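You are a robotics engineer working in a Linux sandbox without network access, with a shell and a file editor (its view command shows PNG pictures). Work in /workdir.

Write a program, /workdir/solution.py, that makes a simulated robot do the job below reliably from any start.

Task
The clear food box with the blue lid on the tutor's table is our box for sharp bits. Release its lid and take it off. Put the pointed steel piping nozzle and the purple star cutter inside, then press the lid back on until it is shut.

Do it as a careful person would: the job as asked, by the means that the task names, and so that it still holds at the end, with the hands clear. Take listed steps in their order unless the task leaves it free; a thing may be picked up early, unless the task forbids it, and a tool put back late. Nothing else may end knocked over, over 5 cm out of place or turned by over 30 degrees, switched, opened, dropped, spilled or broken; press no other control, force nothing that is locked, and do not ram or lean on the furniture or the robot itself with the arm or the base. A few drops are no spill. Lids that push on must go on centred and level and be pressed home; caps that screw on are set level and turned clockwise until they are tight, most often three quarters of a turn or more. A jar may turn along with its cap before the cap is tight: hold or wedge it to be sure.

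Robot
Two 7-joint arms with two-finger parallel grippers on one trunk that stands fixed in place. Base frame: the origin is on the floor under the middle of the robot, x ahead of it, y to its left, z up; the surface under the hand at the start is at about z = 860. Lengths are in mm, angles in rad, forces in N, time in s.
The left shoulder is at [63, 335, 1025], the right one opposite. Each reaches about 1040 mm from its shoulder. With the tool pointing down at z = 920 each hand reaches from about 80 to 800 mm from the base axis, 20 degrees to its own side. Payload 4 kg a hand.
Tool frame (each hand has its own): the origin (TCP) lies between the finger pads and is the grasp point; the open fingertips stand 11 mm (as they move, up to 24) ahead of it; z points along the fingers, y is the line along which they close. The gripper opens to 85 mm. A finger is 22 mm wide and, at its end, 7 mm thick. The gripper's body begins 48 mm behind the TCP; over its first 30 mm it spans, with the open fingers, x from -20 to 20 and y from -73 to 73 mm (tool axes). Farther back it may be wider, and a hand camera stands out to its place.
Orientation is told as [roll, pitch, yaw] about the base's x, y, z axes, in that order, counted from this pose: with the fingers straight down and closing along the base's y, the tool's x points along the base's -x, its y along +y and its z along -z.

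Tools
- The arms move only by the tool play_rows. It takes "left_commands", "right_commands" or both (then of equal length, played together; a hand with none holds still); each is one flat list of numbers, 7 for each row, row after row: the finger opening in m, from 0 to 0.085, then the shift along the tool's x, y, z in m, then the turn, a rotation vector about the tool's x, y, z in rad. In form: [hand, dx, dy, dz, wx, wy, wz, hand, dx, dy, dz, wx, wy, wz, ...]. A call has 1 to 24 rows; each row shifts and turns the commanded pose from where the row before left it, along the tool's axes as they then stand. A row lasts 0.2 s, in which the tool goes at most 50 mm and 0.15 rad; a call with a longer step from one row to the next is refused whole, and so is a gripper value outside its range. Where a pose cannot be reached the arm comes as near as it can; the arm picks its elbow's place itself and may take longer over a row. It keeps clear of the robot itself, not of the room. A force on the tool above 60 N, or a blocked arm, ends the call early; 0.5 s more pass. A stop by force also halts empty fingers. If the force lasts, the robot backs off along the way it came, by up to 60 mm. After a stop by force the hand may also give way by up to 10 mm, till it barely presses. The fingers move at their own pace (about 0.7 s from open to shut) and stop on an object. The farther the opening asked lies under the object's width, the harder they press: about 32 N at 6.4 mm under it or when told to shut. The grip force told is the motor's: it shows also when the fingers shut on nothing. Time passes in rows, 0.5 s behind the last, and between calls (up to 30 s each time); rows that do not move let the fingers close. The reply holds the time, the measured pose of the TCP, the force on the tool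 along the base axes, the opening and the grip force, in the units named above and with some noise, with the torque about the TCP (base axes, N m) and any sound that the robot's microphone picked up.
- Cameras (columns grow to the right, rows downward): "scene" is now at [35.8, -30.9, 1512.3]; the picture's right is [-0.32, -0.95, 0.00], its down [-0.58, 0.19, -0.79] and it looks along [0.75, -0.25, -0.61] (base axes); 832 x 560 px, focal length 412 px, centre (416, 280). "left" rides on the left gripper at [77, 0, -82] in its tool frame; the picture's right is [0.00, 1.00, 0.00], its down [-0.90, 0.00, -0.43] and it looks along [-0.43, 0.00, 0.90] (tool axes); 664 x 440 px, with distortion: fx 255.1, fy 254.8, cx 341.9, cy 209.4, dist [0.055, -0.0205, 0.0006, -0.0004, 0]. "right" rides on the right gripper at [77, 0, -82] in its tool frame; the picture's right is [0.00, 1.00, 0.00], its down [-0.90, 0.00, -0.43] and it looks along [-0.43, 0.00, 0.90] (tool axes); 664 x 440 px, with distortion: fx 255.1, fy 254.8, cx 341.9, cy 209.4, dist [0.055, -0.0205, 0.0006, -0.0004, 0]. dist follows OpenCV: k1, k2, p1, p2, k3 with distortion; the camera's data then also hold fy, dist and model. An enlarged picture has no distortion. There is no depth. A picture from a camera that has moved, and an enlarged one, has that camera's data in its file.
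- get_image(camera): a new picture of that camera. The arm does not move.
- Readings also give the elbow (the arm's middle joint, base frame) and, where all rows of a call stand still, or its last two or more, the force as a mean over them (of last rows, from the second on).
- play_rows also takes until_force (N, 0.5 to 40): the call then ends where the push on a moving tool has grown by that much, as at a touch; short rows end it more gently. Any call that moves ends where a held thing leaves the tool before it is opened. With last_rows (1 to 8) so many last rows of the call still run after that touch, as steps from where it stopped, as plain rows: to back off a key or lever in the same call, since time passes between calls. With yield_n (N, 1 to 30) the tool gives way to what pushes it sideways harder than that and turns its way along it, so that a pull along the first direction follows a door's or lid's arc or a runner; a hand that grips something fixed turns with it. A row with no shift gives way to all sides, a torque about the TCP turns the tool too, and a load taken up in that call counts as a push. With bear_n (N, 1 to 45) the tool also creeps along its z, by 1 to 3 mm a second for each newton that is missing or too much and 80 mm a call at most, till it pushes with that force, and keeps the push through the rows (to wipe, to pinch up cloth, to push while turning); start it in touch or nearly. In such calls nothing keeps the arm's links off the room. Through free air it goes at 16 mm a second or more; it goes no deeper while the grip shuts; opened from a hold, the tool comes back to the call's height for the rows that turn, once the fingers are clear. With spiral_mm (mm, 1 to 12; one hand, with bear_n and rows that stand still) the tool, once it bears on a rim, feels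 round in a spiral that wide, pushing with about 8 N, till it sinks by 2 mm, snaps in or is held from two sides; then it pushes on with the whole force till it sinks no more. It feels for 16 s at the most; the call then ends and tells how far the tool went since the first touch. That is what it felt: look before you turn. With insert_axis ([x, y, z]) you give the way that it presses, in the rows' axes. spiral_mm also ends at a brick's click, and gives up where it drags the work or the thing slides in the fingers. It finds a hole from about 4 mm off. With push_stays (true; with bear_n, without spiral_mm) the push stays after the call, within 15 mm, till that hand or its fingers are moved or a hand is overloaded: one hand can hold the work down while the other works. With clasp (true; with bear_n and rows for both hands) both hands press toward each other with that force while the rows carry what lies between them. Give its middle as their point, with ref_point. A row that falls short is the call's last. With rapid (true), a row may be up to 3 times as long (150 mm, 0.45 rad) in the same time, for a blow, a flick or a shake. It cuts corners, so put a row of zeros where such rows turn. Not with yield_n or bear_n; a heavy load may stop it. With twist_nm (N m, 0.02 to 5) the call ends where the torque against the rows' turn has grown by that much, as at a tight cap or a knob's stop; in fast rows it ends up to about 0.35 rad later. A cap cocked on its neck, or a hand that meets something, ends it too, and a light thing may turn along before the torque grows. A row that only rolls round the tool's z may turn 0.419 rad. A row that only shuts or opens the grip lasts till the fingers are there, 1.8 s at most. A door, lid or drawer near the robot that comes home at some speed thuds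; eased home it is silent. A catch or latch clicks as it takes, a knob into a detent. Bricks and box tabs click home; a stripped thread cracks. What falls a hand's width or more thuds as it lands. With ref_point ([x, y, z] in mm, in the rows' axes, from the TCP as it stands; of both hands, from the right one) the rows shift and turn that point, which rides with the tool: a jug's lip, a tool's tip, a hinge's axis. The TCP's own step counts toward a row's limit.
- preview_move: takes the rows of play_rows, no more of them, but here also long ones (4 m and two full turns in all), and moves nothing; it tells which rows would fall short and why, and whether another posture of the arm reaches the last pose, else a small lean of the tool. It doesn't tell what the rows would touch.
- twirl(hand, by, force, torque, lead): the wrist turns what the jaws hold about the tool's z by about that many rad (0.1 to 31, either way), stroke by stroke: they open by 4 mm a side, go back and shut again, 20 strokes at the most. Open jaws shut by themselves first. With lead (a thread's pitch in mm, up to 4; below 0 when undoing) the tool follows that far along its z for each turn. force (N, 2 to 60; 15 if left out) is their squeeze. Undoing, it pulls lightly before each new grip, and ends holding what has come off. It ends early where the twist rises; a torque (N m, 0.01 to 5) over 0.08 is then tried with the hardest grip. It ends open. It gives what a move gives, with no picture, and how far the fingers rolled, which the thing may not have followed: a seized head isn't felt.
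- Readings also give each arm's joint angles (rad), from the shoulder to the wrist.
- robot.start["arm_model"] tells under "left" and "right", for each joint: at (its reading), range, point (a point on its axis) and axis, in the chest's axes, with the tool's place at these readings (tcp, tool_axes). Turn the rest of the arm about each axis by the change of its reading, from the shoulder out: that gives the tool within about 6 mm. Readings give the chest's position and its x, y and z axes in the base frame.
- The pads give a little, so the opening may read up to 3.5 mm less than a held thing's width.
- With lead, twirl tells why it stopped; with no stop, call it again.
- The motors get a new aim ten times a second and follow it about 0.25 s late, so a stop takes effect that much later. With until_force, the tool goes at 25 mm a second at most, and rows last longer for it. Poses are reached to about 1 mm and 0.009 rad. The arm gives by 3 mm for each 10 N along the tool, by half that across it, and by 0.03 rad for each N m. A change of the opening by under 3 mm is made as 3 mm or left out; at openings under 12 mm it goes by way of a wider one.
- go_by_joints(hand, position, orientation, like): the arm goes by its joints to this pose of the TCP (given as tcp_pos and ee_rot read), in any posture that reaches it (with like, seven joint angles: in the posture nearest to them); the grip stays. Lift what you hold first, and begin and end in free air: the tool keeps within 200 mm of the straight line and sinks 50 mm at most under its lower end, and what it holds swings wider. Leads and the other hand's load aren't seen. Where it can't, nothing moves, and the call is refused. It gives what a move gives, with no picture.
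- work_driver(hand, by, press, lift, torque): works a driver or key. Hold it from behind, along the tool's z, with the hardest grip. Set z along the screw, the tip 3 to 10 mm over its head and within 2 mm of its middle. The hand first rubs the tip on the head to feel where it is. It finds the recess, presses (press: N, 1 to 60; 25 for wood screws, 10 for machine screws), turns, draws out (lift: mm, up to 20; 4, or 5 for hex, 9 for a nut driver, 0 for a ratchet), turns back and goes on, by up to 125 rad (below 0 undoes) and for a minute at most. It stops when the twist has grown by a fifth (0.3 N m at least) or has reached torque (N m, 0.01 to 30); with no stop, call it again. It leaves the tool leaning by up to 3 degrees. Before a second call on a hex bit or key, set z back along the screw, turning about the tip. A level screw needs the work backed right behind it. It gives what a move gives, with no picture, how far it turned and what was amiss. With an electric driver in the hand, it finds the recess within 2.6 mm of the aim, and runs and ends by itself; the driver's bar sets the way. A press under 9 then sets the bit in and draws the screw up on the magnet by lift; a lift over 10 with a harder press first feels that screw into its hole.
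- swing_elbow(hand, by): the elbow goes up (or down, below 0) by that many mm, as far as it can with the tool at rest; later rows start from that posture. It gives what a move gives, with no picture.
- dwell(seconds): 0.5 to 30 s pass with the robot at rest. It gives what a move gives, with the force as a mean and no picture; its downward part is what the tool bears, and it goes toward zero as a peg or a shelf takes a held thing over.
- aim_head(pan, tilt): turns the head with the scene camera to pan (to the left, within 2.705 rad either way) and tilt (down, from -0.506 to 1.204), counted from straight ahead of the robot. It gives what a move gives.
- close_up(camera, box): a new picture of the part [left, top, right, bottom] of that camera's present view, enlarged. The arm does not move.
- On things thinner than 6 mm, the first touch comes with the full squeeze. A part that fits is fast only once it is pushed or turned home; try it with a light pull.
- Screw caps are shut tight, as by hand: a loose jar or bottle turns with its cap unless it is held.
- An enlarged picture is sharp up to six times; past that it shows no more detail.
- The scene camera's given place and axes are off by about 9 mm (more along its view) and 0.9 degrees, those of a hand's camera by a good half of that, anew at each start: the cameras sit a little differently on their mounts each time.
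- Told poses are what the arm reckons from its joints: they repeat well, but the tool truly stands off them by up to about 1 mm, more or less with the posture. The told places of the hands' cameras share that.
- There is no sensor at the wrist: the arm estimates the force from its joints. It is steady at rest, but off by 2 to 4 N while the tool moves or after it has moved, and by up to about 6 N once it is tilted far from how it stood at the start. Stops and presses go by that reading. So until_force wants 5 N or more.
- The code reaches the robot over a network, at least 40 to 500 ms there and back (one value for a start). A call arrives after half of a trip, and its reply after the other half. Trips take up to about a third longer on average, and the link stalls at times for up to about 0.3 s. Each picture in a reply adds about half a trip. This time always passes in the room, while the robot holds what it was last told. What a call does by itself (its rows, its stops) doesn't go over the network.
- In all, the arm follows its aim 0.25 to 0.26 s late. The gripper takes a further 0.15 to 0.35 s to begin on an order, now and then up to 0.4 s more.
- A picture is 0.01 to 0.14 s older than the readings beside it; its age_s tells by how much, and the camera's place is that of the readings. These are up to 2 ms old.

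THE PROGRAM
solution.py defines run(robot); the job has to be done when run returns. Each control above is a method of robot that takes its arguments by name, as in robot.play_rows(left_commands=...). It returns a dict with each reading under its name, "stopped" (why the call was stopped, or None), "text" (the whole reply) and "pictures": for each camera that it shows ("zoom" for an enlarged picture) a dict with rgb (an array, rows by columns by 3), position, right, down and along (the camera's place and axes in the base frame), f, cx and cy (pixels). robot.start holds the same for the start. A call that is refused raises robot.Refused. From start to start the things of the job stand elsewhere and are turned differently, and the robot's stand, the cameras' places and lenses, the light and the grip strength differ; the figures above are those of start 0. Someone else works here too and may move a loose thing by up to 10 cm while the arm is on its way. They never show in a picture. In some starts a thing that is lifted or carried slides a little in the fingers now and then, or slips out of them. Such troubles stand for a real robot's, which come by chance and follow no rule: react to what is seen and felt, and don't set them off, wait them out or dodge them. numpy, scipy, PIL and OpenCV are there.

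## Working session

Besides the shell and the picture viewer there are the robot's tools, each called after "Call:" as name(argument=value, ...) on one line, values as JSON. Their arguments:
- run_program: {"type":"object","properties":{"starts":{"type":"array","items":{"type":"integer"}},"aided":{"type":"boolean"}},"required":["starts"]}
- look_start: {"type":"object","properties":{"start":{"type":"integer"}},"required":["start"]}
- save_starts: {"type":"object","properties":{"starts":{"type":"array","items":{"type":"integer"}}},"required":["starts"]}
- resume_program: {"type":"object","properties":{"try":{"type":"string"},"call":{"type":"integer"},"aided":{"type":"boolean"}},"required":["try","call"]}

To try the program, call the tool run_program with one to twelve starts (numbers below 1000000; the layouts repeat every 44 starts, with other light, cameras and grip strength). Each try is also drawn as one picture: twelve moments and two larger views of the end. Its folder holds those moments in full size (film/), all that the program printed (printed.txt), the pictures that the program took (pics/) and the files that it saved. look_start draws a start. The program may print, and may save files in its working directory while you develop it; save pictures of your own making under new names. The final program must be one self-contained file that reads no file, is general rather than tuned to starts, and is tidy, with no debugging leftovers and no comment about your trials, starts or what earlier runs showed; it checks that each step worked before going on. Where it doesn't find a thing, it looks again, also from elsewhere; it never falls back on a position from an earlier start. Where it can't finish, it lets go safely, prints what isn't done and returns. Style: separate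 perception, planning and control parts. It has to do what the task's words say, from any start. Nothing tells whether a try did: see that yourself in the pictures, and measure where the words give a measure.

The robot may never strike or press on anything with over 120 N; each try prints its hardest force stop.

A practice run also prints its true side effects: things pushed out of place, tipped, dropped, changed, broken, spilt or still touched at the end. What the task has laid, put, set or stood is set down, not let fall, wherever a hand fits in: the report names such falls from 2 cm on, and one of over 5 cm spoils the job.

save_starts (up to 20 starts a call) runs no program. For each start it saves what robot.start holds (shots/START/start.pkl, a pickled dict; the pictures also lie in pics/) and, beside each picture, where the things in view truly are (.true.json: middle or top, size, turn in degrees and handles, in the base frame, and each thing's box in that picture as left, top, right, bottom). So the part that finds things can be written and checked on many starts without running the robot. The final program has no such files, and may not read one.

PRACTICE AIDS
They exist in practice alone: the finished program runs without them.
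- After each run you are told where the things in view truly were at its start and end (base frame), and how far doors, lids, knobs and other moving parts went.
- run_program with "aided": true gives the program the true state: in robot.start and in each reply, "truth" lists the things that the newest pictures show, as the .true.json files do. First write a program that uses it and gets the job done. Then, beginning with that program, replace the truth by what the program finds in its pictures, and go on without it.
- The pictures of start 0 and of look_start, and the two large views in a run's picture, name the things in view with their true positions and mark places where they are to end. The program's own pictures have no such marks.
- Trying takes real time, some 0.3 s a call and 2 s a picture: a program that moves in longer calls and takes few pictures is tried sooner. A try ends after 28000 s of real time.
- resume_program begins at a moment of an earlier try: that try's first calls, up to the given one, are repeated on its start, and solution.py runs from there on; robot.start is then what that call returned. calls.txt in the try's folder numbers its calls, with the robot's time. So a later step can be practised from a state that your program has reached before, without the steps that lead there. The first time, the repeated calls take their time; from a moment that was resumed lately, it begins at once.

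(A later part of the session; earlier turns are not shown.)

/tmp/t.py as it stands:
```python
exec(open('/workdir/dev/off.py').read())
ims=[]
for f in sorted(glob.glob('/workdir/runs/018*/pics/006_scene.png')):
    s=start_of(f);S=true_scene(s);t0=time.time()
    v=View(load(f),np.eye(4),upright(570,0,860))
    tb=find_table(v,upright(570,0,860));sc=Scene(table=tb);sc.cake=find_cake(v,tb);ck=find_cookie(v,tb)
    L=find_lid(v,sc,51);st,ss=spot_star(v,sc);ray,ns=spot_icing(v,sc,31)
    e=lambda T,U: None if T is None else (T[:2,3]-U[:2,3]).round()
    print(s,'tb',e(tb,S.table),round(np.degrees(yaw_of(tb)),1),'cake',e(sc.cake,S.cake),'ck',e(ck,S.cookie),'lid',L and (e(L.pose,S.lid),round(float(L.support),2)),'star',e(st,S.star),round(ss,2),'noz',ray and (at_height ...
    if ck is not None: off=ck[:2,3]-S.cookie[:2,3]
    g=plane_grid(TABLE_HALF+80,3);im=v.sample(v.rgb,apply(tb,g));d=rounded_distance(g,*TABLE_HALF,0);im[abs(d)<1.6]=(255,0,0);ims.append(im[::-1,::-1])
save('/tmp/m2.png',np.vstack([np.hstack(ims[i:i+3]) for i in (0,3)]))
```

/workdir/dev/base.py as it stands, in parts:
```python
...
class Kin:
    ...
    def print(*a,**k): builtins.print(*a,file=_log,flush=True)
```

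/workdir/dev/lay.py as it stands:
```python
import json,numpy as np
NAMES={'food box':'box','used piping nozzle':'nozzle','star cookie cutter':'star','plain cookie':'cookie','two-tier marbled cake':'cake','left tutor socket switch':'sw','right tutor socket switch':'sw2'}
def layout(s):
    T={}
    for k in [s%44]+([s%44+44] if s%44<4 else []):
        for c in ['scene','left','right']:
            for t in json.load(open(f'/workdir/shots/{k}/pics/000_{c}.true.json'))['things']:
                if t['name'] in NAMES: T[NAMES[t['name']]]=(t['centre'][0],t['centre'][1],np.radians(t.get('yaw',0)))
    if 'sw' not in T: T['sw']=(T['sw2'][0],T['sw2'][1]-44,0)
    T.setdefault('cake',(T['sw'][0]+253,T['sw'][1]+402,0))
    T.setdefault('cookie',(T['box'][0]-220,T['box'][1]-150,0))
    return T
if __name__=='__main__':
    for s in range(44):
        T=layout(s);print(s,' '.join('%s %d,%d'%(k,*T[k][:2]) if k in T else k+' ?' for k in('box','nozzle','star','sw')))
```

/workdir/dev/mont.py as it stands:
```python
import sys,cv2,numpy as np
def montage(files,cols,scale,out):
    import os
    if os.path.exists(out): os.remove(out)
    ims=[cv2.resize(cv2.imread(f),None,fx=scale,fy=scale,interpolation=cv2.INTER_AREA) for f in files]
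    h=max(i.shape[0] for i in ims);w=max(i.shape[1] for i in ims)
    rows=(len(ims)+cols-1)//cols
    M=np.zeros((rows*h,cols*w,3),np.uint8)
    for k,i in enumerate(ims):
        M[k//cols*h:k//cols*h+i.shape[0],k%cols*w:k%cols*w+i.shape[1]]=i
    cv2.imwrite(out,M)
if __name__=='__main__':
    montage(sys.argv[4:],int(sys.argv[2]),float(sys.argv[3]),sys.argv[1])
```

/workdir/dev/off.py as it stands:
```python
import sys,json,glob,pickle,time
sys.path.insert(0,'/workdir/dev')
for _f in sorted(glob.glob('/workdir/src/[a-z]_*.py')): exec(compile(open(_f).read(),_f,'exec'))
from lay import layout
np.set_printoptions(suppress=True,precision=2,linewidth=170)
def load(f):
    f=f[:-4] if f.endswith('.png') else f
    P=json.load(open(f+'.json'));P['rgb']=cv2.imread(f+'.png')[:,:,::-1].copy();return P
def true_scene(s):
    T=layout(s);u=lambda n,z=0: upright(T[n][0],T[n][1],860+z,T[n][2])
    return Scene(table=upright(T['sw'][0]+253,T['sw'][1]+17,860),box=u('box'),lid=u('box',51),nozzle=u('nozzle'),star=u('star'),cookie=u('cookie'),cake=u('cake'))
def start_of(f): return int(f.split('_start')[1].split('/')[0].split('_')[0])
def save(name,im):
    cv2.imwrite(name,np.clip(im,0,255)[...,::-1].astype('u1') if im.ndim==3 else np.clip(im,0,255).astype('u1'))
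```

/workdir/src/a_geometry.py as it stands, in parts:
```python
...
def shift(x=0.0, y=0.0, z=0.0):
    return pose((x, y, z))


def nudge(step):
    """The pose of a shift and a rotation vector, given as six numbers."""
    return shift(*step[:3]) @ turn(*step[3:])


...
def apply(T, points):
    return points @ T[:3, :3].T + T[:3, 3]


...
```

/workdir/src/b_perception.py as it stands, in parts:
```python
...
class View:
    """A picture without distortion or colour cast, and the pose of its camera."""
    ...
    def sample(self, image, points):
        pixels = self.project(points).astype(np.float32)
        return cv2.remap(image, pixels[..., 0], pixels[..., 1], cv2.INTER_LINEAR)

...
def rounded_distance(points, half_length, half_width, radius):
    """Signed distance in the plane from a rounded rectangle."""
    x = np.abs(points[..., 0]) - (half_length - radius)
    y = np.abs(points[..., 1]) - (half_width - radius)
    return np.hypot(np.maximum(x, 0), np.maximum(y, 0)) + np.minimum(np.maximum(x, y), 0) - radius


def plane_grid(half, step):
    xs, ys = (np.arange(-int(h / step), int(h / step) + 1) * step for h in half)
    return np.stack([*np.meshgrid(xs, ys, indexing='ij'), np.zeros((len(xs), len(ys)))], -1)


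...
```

View /tmp/m.png

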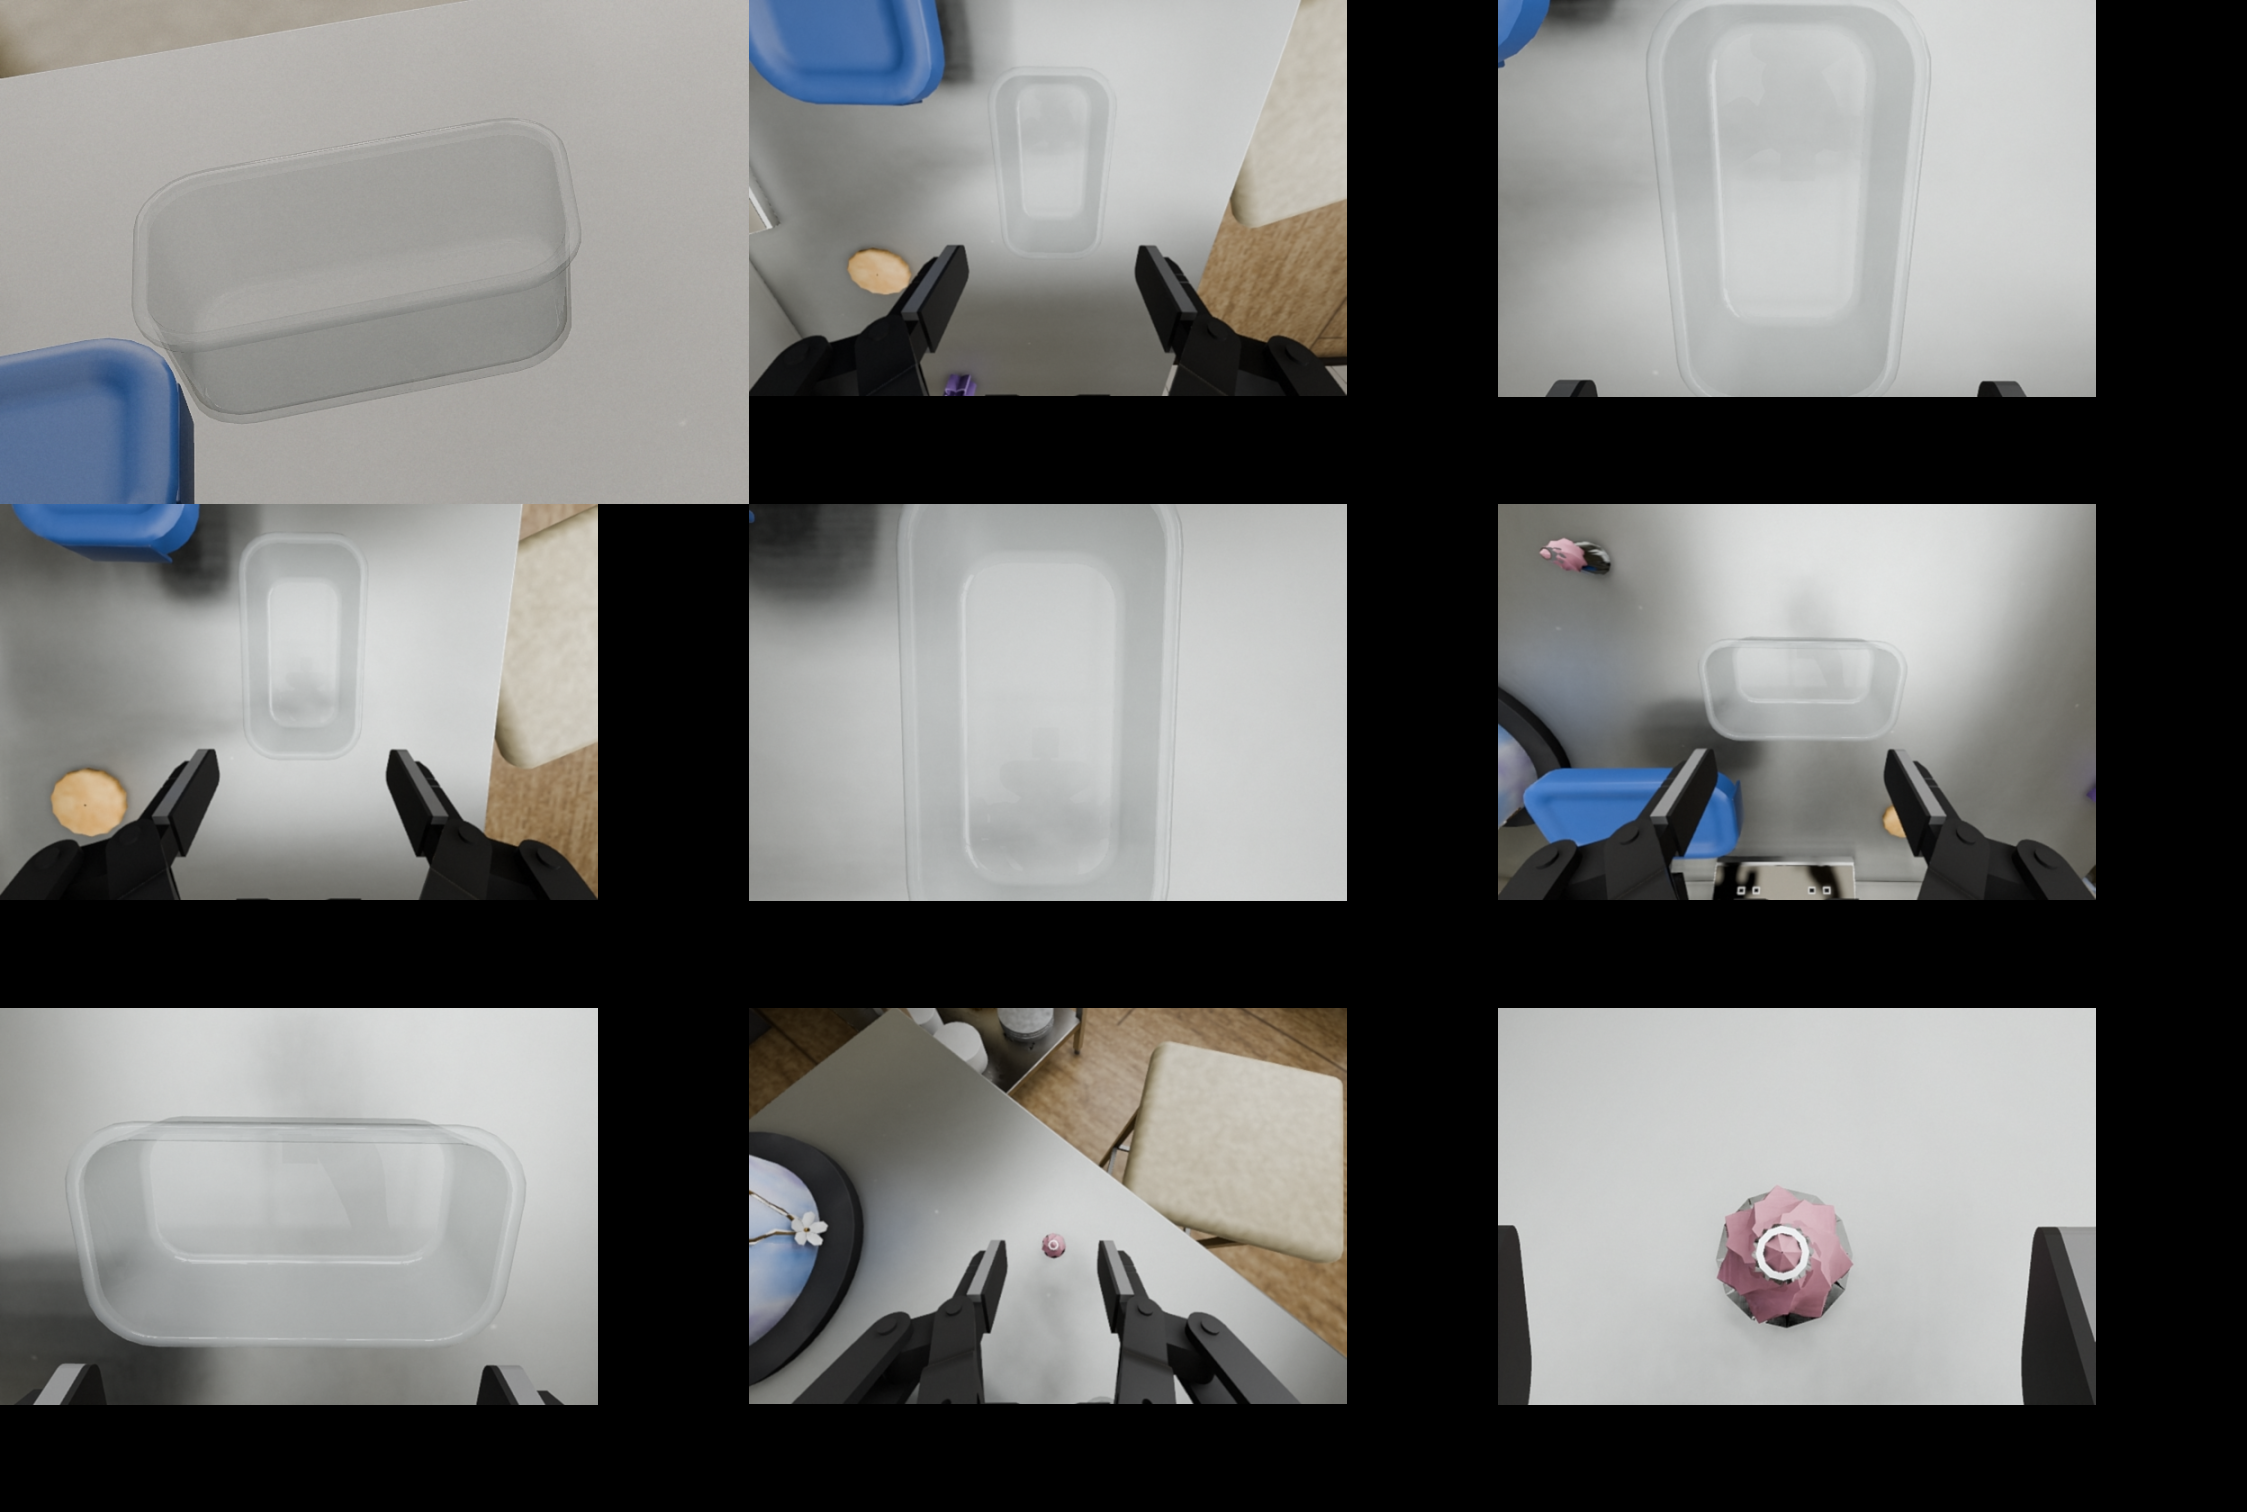

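```bash
cd /workdir; grep -h TRUTH runs/015_start6/log.txt | head -5; cat > /tmp/t2.py <<'E'
exec(open('/workdir/dev/off.py').read())
M=nudge([1.576,-4.611,-1.304,0.011,0.006,-0.004]);S=true_scene(6)
ims=[]
for n in ('047_zoom','051_zoom','055_zoom'):
    v=View(load('/workdir/runs/015_start6/pics/'+n),M,S.table)
    g=plane_grid((95,60),0.2);im=v.sample(v.rgb,apply(S.box@shift(z=61),g)).mean(-1)
    im=128+8*(im-cv2.GaussianBlur(im,(0,0),15))
    for k in (0,): 
        d=rounded_distance(g,81,45,25.6);im[(abs(d)<0.12)&((g[...,0]//3+g[...,1]//3)%2==0)]=255
    ims.append(im)
save('/tmp/m.png',np.hstack(ims))
E
python /tmp/t2.py
```

```text
   TRUTH [('star cookie cutter', [472.0, -373.0, 904.0], -94.0, 0, [894.0, 914.0])]
   TRUTH [('used piping nozzle', [728.0, 204.0, 881.0], -17.0, 1, [860.0, 902.0])]
   TRUTH [('used piping nozzle', [728.0, 204.0, 881.0], -16.0, 0, [860.0, 902.0])]
   TRUTH [('used piping nozzle', [728.0, 204.0, 881.0], -16.0, 0, [860.0, 902.0])]
   TRUTH [('used piping nozzle', [728.0, 204.0, 881.0], -16.0, 0, [860.0, 902.0])]
```

View /tmp/m.png

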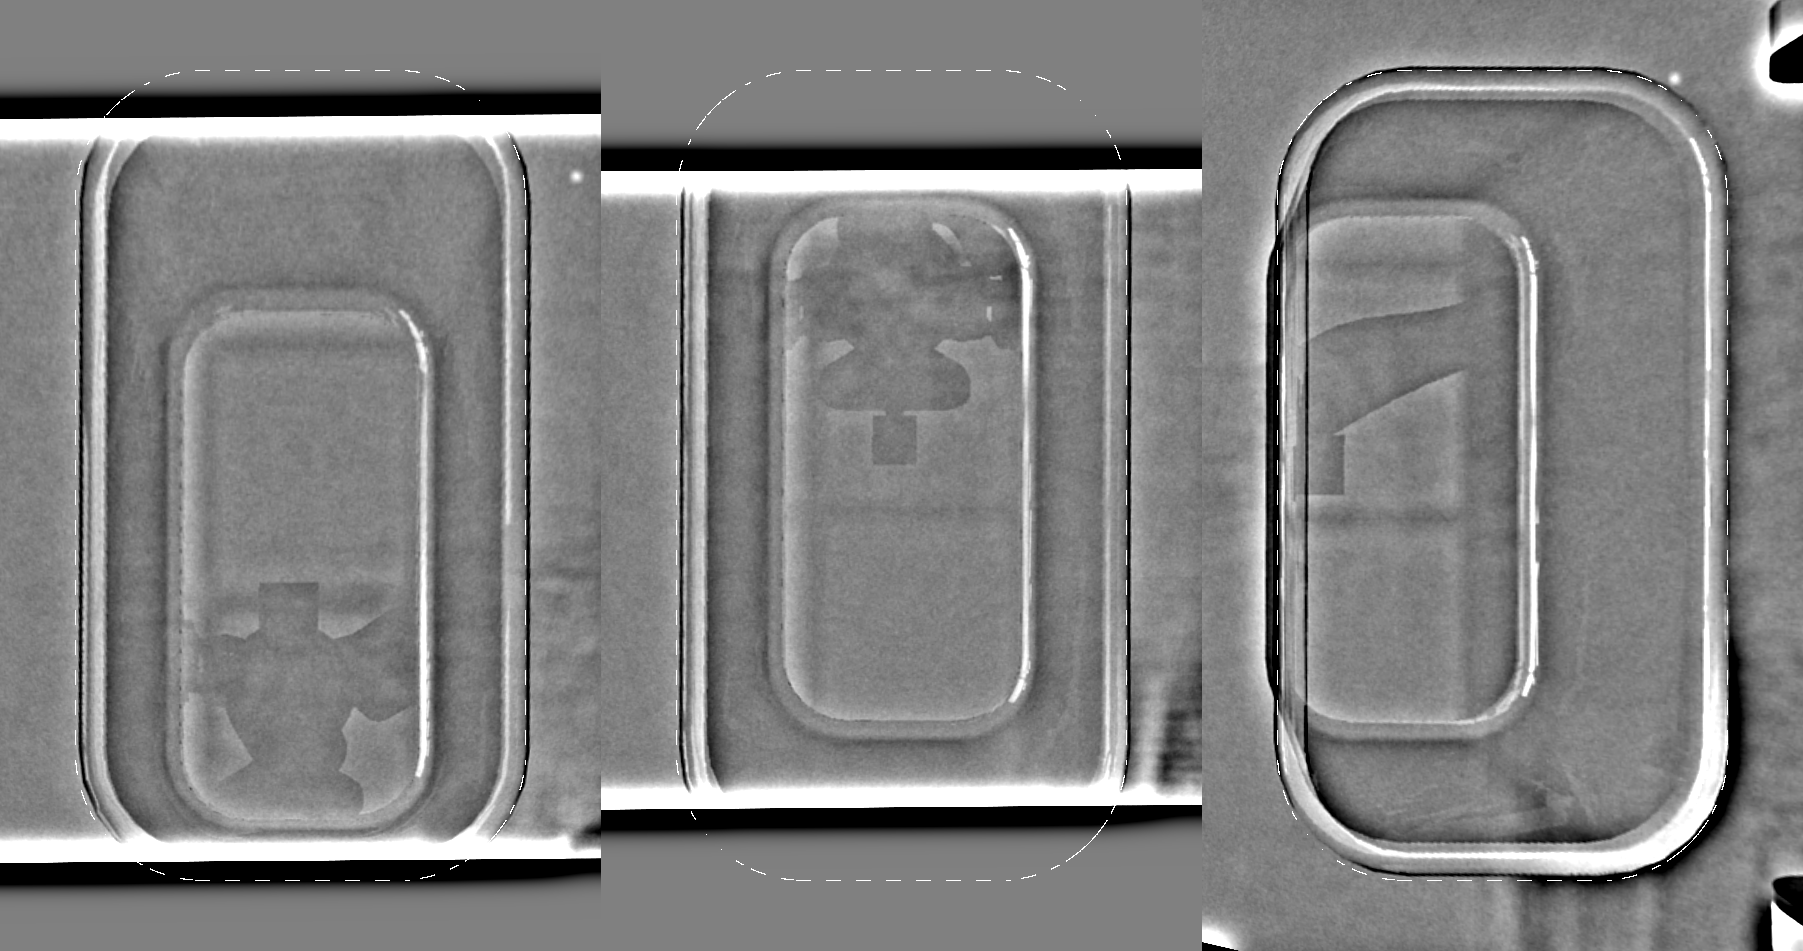

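```bash
cd /workdir; python - <<'E'
import json
for n in ('046_right','047_zoom'):
    P=json.load(open('runs/015_start6/pics/'+n+'.json'));print({k:P[k] for k in P if k in('along','f','cx','cy','position')})
E
python dev/mont.py /tmp/m.png 2 0.9 runs/018_start{46,80,44,63}/pics/006_scene.png; python /tmp/t.py
```

```text
{'position': [630.7, 95.1, 1092.3], 'along': [-0.0031, -0.4269, -0.9043], 'f': 255.1, 'cx': 341.9, 'cy': 209.4}
{'position': [630.8, 94.8, 1092.0], 'along': [-0.004, -0.4265, -0.9045], 'f': 569.0, 'cx': 333.6, 'cy': 283.4}
44 tb [-5.  5.] -0.5 cake [-14.  -5.] ck [-11.  -1.] lid None star [-7.  1.] 0.6 noz [-10.  -2.] 0.93 1.2
45 tb [-25.  10.] 0.0 cake [-22. -15.] ck [-178.  203.] lid None star [-11.   4.] 0.59 noz [-33.  -6.] 0.72 1.1
46 tb [10.  5.] 0.0 cake [-128.  106.] ck [-5.  1.] lid (array([6., 5.]), 0.65) star [2. 2.] 0.58 noz [-4.  1.] 0.94 1.1
47 tb [1. 0.] -0.5 cake [ -8. -13.] ck [-18.  -0.] lid None star [-8. -4.] 0.33 noz [-8. -8.] 0.49 1.1
48 tb [ 6. 26.] -2.0 cake [ 1. 11.] ck [-19.  24.] lid (array([-7., 16.]), 0.48) star [-14.  18.] 0.8 noz [-17.  15.] 0.36 1.1
49 tb [22.  9.] -2.0 cake [5. 6.] ck [-2.  9.] lid None star [16.  3.] 0.12 noz [9. 6.] 0.82 1.2
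53 tb [ 5. -0.] 0.5 cake [-20.   1.] ck None lid (array([-1.,  7.]), 0.64) star [-6.  5.] 0.58 noz [-14.   6.] 0.83 1.2
56 tb [ 3. 19.] 2.0 cake [-13.  -1.] ck None lid (array([12., 22.]), 0.46) star [16. 20.] 0.45 noz None 0.0 1.2
60 tb [6. 6.] -1.0 cake [-2. -1.] ck None lid (array([6., 1.]), 0.62) star [-1.  7.] 0.33 noz [-2.  2.] 0.82 1.0
63 tb [ 31. -10.] -0.5 cake [ 1. -2.] ck [ 0. -4.] lid (array([20., -6.]), 0.59) star [13. -1.] 0.61 noz [10. -2.] 0.97 1.0
80 tb [-36.   8.] -2.0 cake [ 236. -666.] ck [-319.  746.] lid None star [-45.   7.] 0.77 noz [-25. -12.] 0.92 1.0
87 tb [10.  5.] -0.5 cake [-5.  7.] ck [-316.   50.] lid None star [-0.  3.] 0.16 noz [0. 7.] 0.81 1.1
```

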